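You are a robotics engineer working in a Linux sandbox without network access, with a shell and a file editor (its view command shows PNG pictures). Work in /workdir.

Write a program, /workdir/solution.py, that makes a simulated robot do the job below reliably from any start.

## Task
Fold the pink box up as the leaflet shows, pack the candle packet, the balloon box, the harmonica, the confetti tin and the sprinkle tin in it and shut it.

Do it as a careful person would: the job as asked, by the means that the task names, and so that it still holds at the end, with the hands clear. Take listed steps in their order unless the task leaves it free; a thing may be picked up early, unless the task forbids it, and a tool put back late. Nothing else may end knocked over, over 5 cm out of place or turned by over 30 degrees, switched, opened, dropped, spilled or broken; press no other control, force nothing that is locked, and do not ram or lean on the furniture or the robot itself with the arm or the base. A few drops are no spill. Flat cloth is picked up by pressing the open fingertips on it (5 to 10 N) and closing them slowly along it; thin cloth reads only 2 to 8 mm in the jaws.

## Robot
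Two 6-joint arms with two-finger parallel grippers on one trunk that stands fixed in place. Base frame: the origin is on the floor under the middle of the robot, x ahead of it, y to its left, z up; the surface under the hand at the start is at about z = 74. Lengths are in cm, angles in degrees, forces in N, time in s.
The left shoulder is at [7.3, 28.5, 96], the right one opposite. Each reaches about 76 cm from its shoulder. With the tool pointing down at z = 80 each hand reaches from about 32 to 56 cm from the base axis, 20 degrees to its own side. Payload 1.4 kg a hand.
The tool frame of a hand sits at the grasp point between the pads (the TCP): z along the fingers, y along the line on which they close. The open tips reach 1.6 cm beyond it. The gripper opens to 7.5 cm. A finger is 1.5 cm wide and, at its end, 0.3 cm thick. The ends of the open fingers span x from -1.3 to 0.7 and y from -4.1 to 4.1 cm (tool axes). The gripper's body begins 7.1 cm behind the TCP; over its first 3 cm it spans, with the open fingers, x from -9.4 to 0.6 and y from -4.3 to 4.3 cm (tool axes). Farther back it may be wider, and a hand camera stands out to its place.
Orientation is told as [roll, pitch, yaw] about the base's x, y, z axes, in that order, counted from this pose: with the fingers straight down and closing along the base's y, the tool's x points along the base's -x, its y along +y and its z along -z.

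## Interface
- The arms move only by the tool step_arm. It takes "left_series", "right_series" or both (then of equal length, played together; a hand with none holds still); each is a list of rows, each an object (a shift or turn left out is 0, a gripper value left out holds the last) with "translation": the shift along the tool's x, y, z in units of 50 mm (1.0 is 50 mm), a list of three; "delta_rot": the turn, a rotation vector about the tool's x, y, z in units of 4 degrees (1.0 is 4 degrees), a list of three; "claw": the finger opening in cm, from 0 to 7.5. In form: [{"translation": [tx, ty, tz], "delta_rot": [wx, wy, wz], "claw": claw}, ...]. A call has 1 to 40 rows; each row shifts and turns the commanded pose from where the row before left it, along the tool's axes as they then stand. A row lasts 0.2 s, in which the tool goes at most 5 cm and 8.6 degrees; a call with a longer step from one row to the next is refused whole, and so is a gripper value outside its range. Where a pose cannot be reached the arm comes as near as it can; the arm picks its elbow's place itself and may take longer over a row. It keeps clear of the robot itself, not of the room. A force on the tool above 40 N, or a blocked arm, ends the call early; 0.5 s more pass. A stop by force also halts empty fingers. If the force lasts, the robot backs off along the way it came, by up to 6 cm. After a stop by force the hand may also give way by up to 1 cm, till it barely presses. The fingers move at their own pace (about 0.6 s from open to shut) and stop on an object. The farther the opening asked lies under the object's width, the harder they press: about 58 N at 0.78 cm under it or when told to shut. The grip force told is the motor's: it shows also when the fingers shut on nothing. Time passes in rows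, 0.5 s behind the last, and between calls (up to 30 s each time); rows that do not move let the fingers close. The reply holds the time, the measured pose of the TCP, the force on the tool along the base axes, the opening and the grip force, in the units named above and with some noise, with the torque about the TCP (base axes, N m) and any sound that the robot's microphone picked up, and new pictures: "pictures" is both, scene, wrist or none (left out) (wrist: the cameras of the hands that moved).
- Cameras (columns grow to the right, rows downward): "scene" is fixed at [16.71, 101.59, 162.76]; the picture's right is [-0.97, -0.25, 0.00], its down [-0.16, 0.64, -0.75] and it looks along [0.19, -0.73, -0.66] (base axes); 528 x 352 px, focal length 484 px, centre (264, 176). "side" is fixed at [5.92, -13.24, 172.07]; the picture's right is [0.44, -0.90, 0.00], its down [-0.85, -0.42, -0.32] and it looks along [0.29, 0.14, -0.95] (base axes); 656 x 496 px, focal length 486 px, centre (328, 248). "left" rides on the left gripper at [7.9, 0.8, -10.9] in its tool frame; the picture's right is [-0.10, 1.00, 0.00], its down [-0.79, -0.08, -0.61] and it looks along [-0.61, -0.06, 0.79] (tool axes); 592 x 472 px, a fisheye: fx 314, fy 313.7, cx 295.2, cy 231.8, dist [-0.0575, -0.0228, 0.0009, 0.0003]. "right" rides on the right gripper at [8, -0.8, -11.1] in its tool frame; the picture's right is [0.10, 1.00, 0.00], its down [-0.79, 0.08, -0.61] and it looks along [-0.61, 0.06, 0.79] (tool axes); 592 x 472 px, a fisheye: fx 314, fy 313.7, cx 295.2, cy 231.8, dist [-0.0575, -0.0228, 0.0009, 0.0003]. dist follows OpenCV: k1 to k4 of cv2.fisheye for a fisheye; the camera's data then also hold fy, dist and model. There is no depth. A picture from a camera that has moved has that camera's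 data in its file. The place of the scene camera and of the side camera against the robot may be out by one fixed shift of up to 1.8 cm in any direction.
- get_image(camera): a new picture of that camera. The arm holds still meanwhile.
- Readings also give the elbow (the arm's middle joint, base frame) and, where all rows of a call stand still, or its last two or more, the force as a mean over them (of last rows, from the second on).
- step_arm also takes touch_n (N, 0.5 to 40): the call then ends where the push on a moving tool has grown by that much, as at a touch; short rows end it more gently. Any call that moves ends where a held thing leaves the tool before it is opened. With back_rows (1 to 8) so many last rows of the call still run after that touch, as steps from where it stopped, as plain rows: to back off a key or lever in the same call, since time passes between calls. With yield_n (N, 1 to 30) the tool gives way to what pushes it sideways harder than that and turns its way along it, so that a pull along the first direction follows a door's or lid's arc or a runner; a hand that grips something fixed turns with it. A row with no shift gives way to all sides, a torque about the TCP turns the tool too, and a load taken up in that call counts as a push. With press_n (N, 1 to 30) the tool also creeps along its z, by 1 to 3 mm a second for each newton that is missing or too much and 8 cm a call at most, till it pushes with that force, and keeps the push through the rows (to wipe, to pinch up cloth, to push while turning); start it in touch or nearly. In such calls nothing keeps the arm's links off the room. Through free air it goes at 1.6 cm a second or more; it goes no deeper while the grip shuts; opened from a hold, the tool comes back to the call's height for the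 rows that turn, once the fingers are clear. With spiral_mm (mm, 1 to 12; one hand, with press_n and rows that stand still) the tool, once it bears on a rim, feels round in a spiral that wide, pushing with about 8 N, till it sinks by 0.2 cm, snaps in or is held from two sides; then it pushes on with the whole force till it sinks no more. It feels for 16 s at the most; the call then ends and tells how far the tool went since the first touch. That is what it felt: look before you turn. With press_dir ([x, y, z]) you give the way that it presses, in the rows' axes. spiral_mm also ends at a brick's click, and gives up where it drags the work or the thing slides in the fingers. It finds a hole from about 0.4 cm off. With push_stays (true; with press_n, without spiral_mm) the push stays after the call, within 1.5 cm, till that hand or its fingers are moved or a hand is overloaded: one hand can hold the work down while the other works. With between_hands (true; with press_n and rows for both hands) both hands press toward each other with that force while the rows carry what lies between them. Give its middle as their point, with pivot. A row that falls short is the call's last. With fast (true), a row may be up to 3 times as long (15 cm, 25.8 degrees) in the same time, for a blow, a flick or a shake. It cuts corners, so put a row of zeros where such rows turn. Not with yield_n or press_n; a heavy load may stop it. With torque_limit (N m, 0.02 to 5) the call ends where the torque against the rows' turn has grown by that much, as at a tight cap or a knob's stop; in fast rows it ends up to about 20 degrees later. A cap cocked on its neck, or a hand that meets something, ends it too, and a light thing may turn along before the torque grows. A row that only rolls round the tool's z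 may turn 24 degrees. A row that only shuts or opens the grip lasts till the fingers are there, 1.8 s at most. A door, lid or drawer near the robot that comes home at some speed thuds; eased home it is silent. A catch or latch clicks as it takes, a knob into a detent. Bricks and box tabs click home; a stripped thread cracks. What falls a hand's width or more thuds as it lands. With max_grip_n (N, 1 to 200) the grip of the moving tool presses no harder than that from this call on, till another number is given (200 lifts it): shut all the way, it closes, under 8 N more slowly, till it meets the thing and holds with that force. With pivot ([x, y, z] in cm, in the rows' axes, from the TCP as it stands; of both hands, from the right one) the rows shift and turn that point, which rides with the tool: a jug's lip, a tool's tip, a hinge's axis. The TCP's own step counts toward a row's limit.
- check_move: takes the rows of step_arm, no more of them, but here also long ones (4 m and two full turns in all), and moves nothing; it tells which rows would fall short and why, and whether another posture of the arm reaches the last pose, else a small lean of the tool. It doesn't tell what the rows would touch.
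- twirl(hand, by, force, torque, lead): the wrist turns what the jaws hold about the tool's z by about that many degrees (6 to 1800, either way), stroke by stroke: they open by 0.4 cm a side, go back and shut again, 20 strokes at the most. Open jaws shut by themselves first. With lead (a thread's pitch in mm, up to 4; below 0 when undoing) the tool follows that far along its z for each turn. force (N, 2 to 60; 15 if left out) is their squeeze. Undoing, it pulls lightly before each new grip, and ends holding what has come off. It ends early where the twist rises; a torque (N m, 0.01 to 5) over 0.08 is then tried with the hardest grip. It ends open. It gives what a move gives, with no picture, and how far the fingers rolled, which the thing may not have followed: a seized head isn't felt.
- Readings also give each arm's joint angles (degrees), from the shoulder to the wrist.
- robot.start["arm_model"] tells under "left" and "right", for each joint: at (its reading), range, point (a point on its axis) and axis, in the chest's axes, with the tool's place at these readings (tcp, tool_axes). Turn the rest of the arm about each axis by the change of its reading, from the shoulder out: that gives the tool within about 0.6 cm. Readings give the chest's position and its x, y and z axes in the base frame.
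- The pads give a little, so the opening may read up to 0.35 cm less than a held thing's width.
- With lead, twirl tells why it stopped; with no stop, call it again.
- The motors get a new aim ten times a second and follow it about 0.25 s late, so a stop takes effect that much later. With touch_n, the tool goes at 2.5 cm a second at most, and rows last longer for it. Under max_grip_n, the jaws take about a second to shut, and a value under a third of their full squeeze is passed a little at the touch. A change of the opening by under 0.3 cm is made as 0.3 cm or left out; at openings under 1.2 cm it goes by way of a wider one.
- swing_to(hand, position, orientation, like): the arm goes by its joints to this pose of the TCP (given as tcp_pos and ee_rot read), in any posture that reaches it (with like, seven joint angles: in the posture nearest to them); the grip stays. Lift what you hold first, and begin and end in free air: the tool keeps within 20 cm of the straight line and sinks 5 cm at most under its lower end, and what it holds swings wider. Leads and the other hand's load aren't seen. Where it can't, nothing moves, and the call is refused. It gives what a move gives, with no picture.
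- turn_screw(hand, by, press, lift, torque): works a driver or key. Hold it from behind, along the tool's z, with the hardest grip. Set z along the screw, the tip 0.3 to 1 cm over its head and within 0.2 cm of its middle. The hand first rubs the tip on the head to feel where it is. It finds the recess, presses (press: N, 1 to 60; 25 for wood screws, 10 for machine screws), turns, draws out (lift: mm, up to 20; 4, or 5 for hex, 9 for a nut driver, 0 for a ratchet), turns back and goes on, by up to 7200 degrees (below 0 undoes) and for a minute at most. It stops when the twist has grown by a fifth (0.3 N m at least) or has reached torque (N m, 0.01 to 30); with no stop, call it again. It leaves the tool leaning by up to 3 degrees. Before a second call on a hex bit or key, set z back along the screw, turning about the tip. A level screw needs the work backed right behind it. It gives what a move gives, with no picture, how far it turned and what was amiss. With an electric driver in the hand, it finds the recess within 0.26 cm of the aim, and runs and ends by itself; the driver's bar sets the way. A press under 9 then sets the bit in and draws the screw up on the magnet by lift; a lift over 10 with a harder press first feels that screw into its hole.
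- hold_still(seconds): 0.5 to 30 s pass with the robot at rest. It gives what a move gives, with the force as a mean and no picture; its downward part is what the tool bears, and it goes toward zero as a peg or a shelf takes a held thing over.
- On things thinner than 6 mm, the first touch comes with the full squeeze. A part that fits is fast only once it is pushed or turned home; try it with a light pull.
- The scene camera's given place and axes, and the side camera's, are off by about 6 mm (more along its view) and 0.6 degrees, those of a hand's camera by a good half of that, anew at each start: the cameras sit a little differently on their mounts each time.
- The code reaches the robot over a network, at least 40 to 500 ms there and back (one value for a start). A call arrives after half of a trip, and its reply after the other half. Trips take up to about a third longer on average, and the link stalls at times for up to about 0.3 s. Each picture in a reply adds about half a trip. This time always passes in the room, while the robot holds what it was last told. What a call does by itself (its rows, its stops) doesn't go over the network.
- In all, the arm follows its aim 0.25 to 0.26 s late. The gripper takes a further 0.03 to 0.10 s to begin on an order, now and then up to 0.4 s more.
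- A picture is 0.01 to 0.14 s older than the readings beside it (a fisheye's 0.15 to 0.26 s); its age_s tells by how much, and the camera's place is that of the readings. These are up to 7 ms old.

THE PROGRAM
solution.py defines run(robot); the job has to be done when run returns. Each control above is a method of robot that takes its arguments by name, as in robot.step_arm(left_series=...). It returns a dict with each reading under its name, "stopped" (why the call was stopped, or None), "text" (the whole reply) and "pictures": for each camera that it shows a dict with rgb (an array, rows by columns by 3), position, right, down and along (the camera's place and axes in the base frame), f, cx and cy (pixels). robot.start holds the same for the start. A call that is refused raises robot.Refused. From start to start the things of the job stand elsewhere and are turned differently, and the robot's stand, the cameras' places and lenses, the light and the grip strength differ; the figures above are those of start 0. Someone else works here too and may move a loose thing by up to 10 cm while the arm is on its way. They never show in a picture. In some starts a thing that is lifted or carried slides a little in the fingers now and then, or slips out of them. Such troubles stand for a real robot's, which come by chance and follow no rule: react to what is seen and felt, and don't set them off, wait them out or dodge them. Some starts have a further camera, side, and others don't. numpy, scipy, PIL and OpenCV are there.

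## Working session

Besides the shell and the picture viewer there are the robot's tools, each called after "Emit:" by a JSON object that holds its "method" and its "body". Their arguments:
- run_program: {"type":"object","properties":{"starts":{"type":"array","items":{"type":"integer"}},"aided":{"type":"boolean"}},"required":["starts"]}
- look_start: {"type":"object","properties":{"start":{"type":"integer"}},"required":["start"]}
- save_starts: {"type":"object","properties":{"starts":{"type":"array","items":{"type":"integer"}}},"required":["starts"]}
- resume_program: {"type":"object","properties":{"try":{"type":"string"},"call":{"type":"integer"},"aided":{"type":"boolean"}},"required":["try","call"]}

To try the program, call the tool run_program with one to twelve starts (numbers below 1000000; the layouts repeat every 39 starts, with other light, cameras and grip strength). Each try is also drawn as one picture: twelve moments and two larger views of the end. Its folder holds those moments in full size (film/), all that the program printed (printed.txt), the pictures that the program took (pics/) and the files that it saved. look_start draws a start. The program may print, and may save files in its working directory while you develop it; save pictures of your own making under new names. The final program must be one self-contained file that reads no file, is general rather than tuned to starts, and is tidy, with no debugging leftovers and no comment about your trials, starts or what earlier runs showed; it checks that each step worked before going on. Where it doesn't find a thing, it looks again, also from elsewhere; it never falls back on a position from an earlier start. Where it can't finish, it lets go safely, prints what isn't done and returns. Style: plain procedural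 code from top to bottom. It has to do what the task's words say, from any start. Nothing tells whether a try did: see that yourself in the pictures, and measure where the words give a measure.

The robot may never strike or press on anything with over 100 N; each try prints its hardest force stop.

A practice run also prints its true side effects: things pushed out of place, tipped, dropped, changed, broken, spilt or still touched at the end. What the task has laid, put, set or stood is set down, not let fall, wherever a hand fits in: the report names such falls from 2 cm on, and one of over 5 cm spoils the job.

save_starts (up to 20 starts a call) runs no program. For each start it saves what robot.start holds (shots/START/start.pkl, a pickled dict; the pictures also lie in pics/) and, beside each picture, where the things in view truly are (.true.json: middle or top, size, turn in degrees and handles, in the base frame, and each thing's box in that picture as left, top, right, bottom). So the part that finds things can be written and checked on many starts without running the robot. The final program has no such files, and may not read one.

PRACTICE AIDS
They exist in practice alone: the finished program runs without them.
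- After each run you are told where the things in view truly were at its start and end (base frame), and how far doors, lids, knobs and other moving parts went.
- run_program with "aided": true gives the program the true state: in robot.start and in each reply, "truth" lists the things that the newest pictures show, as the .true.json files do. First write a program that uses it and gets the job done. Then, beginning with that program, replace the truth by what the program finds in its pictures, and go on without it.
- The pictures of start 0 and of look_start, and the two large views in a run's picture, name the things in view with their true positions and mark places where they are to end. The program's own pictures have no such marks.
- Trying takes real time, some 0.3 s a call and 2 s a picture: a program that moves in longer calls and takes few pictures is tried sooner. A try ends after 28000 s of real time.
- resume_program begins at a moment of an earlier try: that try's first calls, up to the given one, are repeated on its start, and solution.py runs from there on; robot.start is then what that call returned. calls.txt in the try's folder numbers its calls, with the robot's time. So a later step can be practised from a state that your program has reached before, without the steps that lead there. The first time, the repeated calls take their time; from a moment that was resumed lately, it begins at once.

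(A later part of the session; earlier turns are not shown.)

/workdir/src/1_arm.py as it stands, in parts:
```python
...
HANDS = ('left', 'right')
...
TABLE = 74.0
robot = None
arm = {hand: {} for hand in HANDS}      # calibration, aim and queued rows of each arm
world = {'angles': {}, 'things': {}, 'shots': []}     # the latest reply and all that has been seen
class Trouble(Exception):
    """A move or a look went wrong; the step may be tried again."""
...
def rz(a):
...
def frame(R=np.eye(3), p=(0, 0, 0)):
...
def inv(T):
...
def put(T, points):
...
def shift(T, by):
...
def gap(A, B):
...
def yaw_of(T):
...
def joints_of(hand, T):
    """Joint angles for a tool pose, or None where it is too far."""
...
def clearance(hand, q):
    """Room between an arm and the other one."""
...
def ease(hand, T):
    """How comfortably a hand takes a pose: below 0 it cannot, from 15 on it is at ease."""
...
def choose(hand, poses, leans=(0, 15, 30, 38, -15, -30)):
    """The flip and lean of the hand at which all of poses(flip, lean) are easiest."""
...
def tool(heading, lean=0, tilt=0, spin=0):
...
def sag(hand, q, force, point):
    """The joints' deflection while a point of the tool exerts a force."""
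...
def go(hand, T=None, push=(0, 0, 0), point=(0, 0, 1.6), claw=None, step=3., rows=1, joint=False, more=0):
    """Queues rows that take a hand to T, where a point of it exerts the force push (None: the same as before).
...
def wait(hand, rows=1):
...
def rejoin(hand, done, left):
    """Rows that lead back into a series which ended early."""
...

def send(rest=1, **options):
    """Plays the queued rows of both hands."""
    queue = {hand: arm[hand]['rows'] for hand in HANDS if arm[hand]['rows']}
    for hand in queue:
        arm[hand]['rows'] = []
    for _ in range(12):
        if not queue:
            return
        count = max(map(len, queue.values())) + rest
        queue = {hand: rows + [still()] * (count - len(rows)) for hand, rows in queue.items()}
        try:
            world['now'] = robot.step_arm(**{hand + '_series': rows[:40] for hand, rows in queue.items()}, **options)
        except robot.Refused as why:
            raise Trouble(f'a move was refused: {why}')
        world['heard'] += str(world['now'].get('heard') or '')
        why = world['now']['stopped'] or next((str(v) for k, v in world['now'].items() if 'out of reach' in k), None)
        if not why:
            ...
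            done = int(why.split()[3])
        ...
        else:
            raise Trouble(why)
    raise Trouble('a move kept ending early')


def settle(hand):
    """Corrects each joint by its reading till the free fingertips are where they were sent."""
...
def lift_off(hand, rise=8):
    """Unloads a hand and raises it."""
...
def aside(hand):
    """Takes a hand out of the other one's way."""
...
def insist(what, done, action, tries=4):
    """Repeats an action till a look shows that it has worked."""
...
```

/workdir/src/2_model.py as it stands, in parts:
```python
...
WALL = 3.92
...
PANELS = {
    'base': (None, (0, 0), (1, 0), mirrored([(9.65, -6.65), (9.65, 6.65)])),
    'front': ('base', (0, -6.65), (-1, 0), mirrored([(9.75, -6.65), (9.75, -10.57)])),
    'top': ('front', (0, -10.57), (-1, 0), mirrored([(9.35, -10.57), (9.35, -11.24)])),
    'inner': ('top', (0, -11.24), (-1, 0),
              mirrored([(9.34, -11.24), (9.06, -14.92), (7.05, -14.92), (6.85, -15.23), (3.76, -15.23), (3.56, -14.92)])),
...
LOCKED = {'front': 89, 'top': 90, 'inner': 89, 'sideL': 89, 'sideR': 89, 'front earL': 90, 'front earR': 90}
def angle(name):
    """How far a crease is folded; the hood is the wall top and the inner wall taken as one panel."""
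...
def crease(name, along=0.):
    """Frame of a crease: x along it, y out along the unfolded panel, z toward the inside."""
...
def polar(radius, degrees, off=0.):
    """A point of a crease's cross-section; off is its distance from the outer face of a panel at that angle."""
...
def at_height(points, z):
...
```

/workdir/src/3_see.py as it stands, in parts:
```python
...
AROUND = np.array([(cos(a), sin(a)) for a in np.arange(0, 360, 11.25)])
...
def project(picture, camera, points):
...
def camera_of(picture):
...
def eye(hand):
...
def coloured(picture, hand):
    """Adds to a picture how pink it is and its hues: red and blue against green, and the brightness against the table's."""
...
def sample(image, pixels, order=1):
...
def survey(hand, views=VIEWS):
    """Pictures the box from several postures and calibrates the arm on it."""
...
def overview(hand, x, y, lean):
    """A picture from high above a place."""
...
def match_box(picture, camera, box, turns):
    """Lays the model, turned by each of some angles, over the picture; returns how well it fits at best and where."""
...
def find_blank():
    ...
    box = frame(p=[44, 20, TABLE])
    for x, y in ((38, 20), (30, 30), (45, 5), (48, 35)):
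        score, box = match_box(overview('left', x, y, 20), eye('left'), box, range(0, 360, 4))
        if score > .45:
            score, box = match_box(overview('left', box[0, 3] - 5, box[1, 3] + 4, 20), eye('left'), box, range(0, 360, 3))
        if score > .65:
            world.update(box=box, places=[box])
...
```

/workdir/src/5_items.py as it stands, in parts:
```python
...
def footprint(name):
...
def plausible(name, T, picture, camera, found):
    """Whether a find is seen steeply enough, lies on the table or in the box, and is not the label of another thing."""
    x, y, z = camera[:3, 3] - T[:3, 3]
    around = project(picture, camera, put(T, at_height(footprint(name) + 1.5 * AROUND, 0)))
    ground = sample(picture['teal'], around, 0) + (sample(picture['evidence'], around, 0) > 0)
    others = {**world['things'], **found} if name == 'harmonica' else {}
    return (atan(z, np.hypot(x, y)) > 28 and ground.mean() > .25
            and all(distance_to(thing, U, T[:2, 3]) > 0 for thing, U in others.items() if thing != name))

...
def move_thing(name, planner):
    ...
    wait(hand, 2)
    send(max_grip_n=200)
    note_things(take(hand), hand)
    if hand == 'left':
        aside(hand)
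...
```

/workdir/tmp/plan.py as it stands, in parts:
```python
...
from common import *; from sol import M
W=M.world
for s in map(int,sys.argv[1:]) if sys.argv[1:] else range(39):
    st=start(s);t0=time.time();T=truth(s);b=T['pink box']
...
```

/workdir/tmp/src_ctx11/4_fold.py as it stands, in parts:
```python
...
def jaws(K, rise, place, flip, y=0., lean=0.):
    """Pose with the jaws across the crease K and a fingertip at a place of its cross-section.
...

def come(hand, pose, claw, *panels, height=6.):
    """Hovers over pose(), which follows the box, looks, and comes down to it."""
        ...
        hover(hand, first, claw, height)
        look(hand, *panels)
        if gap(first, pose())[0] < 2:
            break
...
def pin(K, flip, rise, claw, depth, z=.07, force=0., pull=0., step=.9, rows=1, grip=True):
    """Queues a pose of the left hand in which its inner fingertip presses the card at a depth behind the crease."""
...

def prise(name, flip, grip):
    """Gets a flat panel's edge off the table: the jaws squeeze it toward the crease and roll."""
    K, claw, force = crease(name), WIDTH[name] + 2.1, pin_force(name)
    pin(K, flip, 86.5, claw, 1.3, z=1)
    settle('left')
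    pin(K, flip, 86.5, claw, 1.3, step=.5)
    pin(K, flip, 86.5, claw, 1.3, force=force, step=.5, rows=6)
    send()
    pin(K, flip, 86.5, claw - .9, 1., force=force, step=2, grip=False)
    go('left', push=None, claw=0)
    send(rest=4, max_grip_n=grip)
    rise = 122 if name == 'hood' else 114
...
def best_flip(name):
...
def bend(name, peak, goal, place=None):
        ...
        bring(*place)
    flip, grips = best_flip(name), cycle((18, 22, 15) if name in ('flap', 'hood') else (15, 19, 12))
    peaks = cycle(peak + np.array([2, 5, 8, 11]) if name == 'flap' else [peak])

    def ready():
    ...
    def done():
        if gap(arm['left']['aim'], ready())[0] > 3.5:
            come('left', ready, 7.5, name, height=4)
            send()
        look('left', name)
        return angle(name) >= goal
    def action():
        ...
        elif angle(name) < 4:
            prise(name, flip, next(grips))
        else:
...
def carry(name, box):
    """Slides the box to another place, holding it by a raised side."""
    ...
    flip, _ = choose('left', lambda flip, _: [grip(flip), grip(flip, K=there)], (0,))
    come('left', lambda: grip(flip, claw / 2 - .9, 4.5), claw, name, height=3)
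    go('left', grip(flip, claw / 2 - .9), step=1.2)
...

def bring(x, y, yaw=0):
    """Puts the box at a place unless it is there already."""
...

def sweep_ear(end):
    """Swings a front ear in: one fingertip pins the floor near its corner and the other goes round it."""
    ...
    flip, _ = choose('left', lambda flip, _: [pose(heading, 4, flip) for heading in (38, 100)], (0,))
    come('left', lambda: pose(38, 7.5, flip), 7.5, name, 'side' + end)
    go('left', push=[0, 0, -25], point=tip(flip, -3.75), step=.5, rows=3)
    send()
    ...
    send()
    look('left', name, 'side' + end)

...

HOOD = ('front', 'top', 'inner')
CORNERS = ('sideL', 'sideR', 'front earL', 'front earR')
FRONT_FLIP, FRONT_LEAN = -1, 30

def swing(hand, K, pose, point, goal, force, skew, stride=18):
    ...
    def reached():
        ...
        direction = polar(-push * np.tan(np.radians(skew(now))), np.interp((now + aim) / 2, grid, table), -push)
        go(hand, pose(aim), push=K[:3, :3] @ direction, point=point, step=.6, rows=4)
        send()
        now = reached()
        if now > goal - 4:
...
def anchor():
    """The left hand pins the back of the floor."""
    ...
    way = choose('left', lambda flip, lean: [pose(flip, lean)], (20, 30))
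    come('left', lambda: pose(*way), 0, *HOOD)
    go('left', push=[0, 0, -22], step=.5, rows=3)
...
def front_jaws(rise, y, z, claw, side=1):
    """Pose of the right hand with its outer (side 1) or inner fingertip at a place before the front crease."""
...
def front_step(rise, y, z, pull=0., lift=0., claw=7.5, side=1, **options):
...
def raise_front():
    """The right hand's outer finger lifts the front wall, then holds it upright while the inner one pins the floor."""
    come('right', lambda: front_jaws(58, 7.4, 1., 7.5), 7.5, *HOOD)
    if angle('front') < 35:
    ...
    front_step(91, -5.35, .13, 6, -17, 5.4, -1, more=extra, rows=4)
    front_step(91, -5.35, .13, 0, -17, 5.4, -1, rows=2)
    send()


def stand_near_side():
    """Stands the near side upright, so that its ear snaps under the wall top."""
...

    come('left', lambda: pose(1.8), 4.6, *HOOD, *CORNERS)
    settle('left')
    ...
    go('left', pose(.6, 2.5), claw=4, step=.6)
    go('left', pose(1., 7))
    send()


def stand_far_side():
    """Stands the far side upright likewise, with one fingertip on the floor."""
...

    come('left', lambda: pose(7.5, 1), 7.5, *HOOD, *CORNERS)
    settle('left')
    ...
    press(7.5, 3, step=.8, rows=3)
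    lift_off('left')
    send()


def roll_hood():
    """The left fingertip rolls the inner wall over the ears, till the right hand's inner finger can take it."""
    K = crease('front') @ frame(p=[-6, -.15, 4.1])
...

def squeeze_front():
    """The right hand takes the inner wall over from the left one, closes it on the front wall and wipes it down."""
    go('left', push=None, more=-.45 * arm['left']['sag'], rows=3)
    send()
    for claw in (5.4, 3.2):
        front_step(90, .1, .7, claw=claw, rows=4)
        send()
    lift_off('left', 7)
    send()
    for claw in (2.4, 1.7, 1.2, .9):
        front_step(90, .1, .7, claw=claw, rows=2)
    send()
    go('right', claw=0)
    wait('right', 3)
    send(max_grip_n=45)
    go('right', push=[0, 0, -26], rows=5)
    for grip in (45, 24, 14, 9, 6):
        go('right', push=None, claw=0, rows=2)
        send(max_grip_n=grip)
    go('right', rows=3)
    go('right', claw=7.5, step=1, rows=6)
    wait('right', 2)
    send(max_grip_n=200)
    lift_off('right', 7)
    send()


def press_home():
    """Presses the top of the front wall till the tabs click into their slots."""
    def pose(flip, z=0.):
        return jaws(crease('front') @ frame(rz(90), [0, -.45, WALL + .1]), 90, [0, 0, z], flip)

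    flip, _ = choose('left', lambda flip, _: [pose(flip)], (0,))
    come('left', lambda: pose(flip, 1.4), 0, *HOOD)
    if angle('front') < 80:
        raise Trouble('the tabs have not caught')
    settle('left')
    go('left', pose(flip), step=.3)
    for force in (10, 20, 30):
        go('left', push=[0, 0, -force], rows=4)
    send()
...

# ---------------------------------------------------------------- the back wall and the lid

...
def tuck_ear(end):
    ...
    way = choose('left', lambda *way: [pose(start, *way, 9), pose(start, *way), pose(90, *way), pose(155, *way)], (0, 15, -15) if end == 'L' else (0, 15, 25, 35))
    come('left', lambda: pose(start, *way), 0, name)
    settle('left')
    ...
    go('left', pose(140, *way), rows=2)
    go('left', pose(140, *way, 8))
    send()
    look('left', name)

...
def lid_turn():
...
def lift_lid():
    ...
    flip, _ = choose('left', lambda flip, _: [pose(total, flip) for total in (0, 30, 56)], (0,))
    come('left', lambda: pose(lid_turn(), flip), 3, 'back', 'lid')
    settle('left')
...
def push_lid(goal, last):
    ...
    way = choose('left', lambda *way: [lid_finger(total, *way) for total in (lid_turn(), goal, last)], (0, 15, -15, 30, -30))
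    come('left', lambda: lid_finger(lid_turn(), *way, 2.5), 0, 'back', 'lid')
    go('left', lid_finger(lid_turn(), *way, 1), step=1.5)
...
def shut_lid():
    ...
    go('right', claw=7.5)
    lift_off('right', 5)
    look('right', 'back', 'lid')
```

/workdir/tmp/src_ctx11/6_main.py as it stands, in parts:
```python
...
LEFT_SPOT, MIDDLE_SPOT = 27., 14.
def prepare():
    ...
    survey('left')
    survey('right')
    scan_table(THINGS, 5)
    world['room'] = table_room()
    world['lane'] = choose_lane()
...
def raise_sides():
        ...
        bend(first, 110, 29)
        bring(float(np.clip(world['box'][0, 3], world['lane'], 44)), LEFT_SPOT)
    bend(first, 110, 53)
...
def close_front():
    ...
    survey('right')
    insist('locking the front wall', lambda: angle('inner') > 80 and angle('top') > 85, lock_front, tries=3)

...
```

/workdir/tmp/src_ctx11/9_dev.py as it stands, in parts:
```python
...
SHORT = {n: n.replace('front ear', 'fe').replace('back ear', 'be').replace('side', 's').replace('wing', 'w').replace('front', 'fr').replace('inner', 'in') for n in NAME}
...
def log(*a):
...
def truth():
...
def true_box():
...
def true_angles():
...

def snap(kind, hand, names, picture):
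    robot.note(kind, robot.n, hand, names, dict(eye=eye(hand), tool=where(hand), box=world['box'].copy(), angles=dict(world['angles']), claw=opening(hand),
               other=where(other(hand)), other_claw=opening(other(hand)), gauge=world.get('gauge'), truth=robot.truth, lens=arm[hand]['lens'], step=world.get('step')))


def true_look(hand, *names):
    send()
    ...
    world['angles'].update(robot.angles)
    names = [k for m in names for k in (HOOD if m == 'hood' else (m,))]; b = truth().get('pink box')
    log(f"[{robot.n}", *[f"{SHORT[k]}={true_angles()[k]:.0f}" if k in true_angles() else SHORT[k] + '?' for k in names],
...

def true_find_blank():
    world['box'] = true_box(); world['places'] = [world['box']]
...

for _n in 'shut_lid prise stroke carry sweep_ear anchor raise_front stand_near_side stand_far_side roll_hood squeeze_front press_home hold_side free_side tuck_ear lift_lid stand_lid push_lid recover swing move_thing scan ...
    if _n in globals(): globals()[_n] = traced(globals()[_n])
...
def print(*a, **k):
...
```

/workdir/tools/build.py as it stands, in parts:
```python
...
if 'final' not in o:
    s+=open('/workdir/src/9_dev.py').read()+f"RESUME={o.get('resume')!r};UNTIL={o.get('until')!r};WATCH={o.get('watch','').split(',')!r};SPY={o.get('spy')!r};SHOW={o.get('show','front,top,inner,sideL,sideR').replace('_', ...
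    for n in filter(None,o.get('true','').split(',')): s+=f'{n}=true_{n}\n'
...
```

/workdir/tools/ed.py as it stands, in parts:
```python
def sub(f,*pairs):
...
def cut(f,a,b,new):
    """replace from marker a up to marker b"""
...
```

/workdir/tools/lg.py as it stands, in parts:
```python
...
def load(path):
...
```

View /workdir/tmp/a.png

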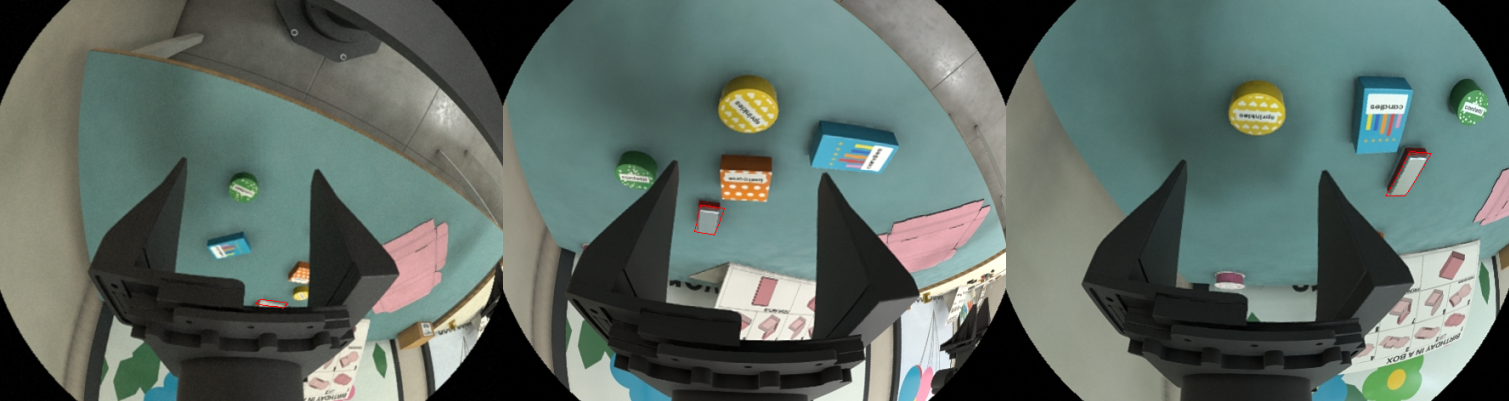

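```bash
cd /workdir && python - <<'E'
import sys;sys.path.insert(0,'tools')
from ed import *
sub('5_items.py',"""    around = project(picture, camera, put(T, at_height(footprint(name) + 1.5 * AROUND, 0)))
""","""    top, around = (project(picture, camera, put(T, at_height(footprint(name) + more * AROUND, z))) for more, z in ((0, 1.7), (1.5, 0)))
""","> 28 and ground.mean() > .25\n","> 28 and ground.mean() > .25 and sample(picture['clear'], top, 0).mean() > .8\n",
"Whether a find is seen steeply enough, lies","Whether a find is in clear and steep view, lies")
sub('/workdir/tmp/plan.py',"W=M.world\n","W=M.world;M.clear_view=lambda p,h:np.ones(p['pink'].shape,np.uint8)\n")
sub('3_see.py',"""    for x, y in ((38, 20), (30, 30), (45, 5), (48, 35)):
        score, box = match_box(overview('left', x, y, 20), eye('left'), box, range(0, 360, 4))
        if score > .45:
            score, box = match_box(overview('left', box[0, 3] - 5, box[1, 3] + 4, 20), eye('left'), box, range(0, 360, 3))
""","""    for x, y in ((32, 20), (30, 32), (42, 5), (45, 35)):
        score, box = match_box(overview('left', x, y, 15), eye('left'), frame(p=box[:3, 3]), range(-80, 81, 4))
        if score > .3:
            picture = overview('left', max(25, box[0, 3] - 12), box[1, 3] + 4, 15)
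            score, box = match_box(picture, eye('left'), frame(p=box[:3, 3]), range(-80, 81, 2))
""","if score > .65:","if score > .55:")
sub('1_arm.py',"def send(rest=1, **options):\n    \"\"\"Plays the queued rows of both hands.\"\"\"","def send(rest=1, may_stall=False, **options):\n    \"\"\"Plays the queued rows of both hands. After a stall that is allowed for, the way back to the command is queued.\"\"\"",
"""        else:
            raise Trouble(why)
""","""        elif 'blocked' in why and may_stall:
            for hand in sorted(HANDS, key=lambda hand: hand in queue):
                send()
                arm[hand]['rows'] = rejoin(hand, [], [])
            return
        else:
            raise Trouble(why)
""")
sub('4_fold.py',"""point=point, step=.6, rows=4)
        send()
        now = reached()""","""point=point, step=.6, rows=4)
        send(may_stall=True)
        now = reached()""",
# come
'''def come(hand, pose, claw, *panels, height=6.):''','''def come(hand, pose, claw, *panels, height=6., or_else=()):''',"        look(hand, *panels)\n","        look(hand, *panels, or_else=or_else)\n",
# prise
"def prise(name, flip, grip):","def prise(name, flip, grip, level):",
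"""    pin(K, flip, 86.5, claw, 1.3, z=1)
    settle('left')
    pin(K, flip, 86.5, claw, 1.3, step=.5)
    pin(K, flip, 86.5, claw, 1.3, force=force, step=.5, rows=6)
    send()
    pin(K, flip, 86.5, claw - .9,""","""    pin(K, flip, level, claw, 1.3, z=1)
    settle('left')
    pin(K, flip, level, claw, 1.3, step=.5)
    pin(K, flip, level, claw, 1.3, force=force, step=.5, rows=6)
    send()
    pin(K, flip, level, claw - .9,""",
"""    flip, grips = best_flip(name), cycle((18, 22, 15) if name in ('flap', 'hood') else (15, 19, 12))
""","""    flip, grips = best_flip(name), cycle((18, 22, 15) if name in ('flap', 'hood') else (15, 19, 12))
    levels = cycle((86.5, 86.5, 83, 89.5))
""","prise(name, flip, next(grips))","prise(name, flip, next(grips), next(levels))",
"come('left', ready, 7.5, name, height=4)","come('left', ready, 7.5, height=4)",
# carry
"claw, name, height=3)","claw, height=3)")
cut('4_fold.py',"def bring(","def sweep_ear(",'''def bring(x, y, yaw=0, within=2.):
    """Puts the box at a place unless it is there already; taking hold of a low side shoves it, which is allowed for."""
    box, name = frame(rz(yaw), [x, y, TABLE]), 'sideL' if angle('sideL') > 25 else 'sideR'
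    miss = -crease(name)[:3, 1] * np.interp(angle(name), (30, 55), (2.3, 0))

    def action():
        aim = shift(box, -miss)
        carry(name, aim)
        miss[:] = np.clip(world['box'] - aim, -2.5, 2.5)[:3, 3]

    insist('moving the box', lambda: gap(box, world['box'])[0] < within and gap(box, world['box'])[1] < 3 * within, action)


''')
sub('6_main.py',"world['lane'], 44)), LEFT_SPOT)","world['lane'], 44)), LEFT_SPOT, within=3)",
"lambda: angle('inner') > 80 and angle('top') > 85, lock_front","lambda: angle('inner') > 80 and world['pressed'], lock_front",
"    survey('right')\n    insist(","    survey('right')\n    world['pressed'] = False\n    insist(")
sub('4_fold.py',"7.5, name, 'side' + end)\n    go('left', push","7.5)\n    go('left', push","    look('left', name, 'side' + end)","    look('left', name)",
"""HOOD = ('front', 'top', 'inner')
CORNERS = ('sideL', 'sideR', 'front earL', 'front earR')
""","""SPRUNG = {'front': 52, 'top': 38, 'inner': 56, 'sideL': 67, 'sideR': 67, 'front earL': 75, 'front earR': 75}
""","lambda: pose(*way), 0, *HOOD)","lambda: pose(*way), 0, 'front')","7.5), 7.5, *HOOD)","7.5), 7.5)",
"""    front_step(91, -5.35, .13, 0, -17, 5.4, -1, rows=2)
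    send()
""","""    front_step(91, -5.35, .13, 0, -17, 5.4, -1, rows=2)
    send()
    world['angles'].update({'front': 87, 'sideL': 53, 'sideR': 54, 'front earL': 105, 'front earR': 105})
""","pose(1.8), 4.6, *HOOD, *CORNERS)","pose(1.8), 4.6)","""    go('left', pose(1., 7))
    send()
""","""    go('left', pose(1., 7))
    send()
    world['angles'].update({'sideL': 77, 'front earL': 94})
""","pose(7.5, 1), 7.5, *HOOD, *CORNERS)","pose(7.5, 1), 7.5, 'sideL')","""    lift_off('left')
    send()


def roll_hood""","""    lift_off('left')
    world['angles'].update({'sideR': 79, 'front earR': 93})
    look('left', 'sideR')


def roll_hood""")
cut('4_fold.py',"def squeeze_front(","# ---------------------------------------------------------------- the back wall",'''def squeeze_front():
    """The right hand takes the inner wall over from the left one and closes it on the front wall."""
    go('left', push=None, more=-.45 * arm['left']['sag'], rows=3)
    send()
    for claw in (5.4, 3.2):
        front_step(90, .1, .7, claw=claw, rows=4)
        send()
    go('left', step=1, rows=2)
    go('left', shift(arm['left']['aim'], [0, 0, 4]))
    send()
    for claw in (2.4, 1.7, 1.2, .9):
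        front_step(90, .1, .7, claw=claw, rows=2)
    send()
    go('right', claw=0)
    wait('right', 3)
    send(max_grip_n=45)
    world['angles'].update({**LOCKED, 'top': 72, 'inner': 106})


def catch_tabs():
    """The left fingertip bears on the wall top while the right hand eases its grip, so that the tabs drop into their slots."""
    def pose(z):
        return jaws(crease('front', -6), 150, [0, -.35, WALL + .55 + z], -1, 0, -3)

    go('left', pose(1.5))
    look('left')
    go('left', pose(1))
    settle('left')
    go('left', pose(0), step=.3)
    go('left', push=[0, 0, -13], rows=6)
    send(may_stall=True)
    go('right', push=[0, 0, -20], rows=5)
    for grip in (45, 24, 14, 9, 6):
        go('right', push=None, claw=0, rows=2)
        send(max_grip_n=grip)
    go('right', rows=3)
    go('right', claw=7.5, step=1, rows=6)
    wait('right', 2)
    send(max_grip_n=200)
    lift_off('right', 7)
    aside('right')
    lift_off('left', 4)


def press_home():
    """Presses the top of the front wall till the tabs click into their slots."""
    def pose(flip, z=0.):
        return jaws(crease('front') @ frame(rz(90), [0, -.45, WALL + .1]), 90, [0, 0, z], flip)

    flip, _ = choose('left', lambda flip, _: [pose(flip)], (0,))
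    come('left', lambda: pose(flip, 1.4), 0, or_else=[SPRUNG])
    if angle('inner') < 80:
        raise Trouble('the tabs have not caught')
    settle('left')
    go('left', pose(flip), step=.3)
    for force in (10, 20, 30):
        go('left', push=[0, 0, -force], rows=4)
    send()
    lift_off('left')
    world['angles'].update(LOCKED)
    look('left', or_else=[SPRUNG])
    world['pressed'] = True


def lock_front():
    if angle('inner') < 80:
        anchor()
        raise_front()
        lift_off('left')
        stand_near_side()
        stand_far_side()
        roll_hood()
        squeeze_front()
        catch_tabs()
    press_home()


''')
sub('4_fold.py',"lambda: pose(start, *way), 0, name)","lambda: pose(start, *way), 0)","""    go('left', pose(140, *way, 8))
    send()
""","""    go('left', pose(140, *way, 9))
    go('left', claw=7.5, rows=3)
    wait('left', 2)
""","pose(lid_turn(), flip), 3, 'back', 'lid')","pose(lid_turn(), flip), 3)","""    send(max_grip_n=200)
    look('left', 'back', 'lid')""","""    send(max_grip_n=200)
    world['angles'].update(back=12)
    look('left', 'back')""","*way, 2.5), 0, 'back', 'lid')","*way, 2.5), 0)","""    lift_off('left')
    send()
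    look('left', 'back', 'lid')""","""    lift_off('left')
    go('left', claw=7.5, rows=3)
    world['angles'].update(back=42, lid=7)
    look('left', 'back')""","""    lift_off('right', 5)
    look('right', 'back', 'lid')""","""    lift_off('right', 5)
    world['angles'].update(back=40, lid=42)
    look('right', 'back', 'lid', or_else=[{'back': 87, 'lid': 95, 'flap': 84}])""")
# dev
sub('9_dev.py',"def true_look(hand, *names):","def true_look(hand, *names, **k):","(HOOD if m == 'hood' else (m,))","(('top',) if m == 'hood' else (m,))",
"def true_find_blank():",'''_look, _take = look, take
def take(hand):
    picture = _take(hand)
    if 'looking' in world: snap('look', hand, world['looking'][0], picture, real=1, or_else=world['looking'][1])
    return picture


def look(hand, *names, or_else=()):
    world['looking'] = names, or_else; send(); n = robot.n
    try: _look(hand, *names, or_else=or_else)
    except Trouble: log('[LOST', *world['quality'], ']'); raise
    finally: del world['looking']
    t = true_angles(); B = true_box(); names = [('top' if m == 'hood' else m) for m in names]; o = []
    for k in PANELS:
        off = k in t and abs(t[k] - angle(k)) > (3 if k in names else 9)
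        if k in names or off: o.append(f'{SHORT[k]}={angle(k):.0f}' + (f'({t[k]:.0f})' if off else ''))
    e = 0 if B is None else np.linalg.norm((world['gauge'] @ B - world['box'])[:2, 3]); h, m = world['quality']
    place = '@%.0f,%.0f/%.0f' % (*world['box'][:2, 3], yaw_of(world['box']))
    o += [place] * (place != world.get('told')) + ['e%.1f' % e] * int(e > .55) + [f'q{h}/{m}'] * int(h < 2 * m) + ['again'] * (robot.n > n + 1); world['told'] = place
    if o: log(f'[{robot.n}', ' '.join(o) + ']')


def true_find_blank():''',"def snap(kind, hand, names, picture):","def snap(kind, hand, names, picture, **more):","step=world.get('step')))","step=world.get('step'), **more))",
"squeeze_front press_home","squeeze_front catch_tabs press_home")
E
python - <<'E'
import sys;sys.path.insert(0,'/workdir/tools')
from thingset import *
# match_box thresholds on the logged overview pictures; kinematic check of the ridge press
from common import truth
import json
for run in sorted(glob.glob('/workdir/runs/117_*')):
    s=int(run.split('start')[1]);b=truth(s)['pink box'];o=[]
    for f in sorted(glob.glob(run+'/pics/0*_left.png'))[1:3]:
        j=json.load(open(f[:-3]+'json'));cam=M.camera_of(j);mount=M.arm['left']['mount']=pickle.load(open('/workdir/runs/117_start31/prepare.ck','rb'))[0]['left']['given mount']
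        T={'left':cam@M.inv(mount),'right':M.frame(M.tool(0),[29,-26,97])};M.where=lambda x:T[x];M.opening=lambda x:7.5;M.true_joints=lambda x:M.joints_of(x,T[x])
        p=M.coloured({**j,'rgb':cv2.imread(f)[...,::-1].copy()},'left');M.world['angles']={}
        sc,B=M.match_box(p,cam,M.frame(p=[44,20,74]),range(-80,81,4));o.append('%.2f d%.1f y%.0f'%(sc,np.linalg.norm(B[:2,3]-b['centre'][:2]),M.yaw_of(B)-b['yaw']))
    print(s,o)
for x,y,yaw in ((37,14,0),(40,14,0),(42,17,3),(39,12,-3)):
    M.world.update(box=M.frame(M.rz(yaw),[x,y,74]),angles={});M.arm['right'].update(aim=M.front_jaws(90,.1,.7,.9),offset=np.zeros(6));M.arm['left']['offset']=np.zeros(6)
    for z in (1.5,0):
        T=M.jaws(M.crease('front',-6),150,[0,-.35,4.47+z],-1,0,-3);q=M.joints_of('left',T);print(x,y,z,'ease %.1f clear %.1f'%(M.ease('left',T),M.clearance('left',q)),q,M.sag('left',q,np.array([0,0,-13.]),(0,0,1.6)))
    T=M.jaws(M.crease('front')@M.frame(p=[-6,-.15,4.1]),141,M.polar(2.9,222),-1,0,-3);print('  roll end clear %.1f'%M.clearance('left',M.joints_of('left',T)))
E
python tmp/plan.py | grep -E "STUCK|NONE|LOOP|^30 "
```

```text
30 lane 39(39) r12 con>46,-14 spr50>44,-30 bal>32,-14 har30>34,-30 || can bal har con spr 1sTraceback (most recent call last):
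  File "<stdin>", line 12, in <module>
  File "sol", line 940, in match_box
cv2.error: OpenCV(4.12.0) /io/opencv/modules/imgproc/src/templmatch.cpp:1168: error: (-215:Assertion failed) (depth == CV_8U || depth == CV_32F) && type == _templ.type() && _img.dims() <= 2 in function 'matchTemplate'
```

```bash
cd /workdir && ls && wc -l src/*
```

```text
dev
pics
runs
shots
solution.py
src
start0
tmp
tools
  487 src/1_arm.py
  123 src/2_model.py
  358 src/3_see.py
  614 src/4_fold.py
  251 src/5_items.py
   99 src/6_main.py
  166 src/9_dev.py
 2098 total
```

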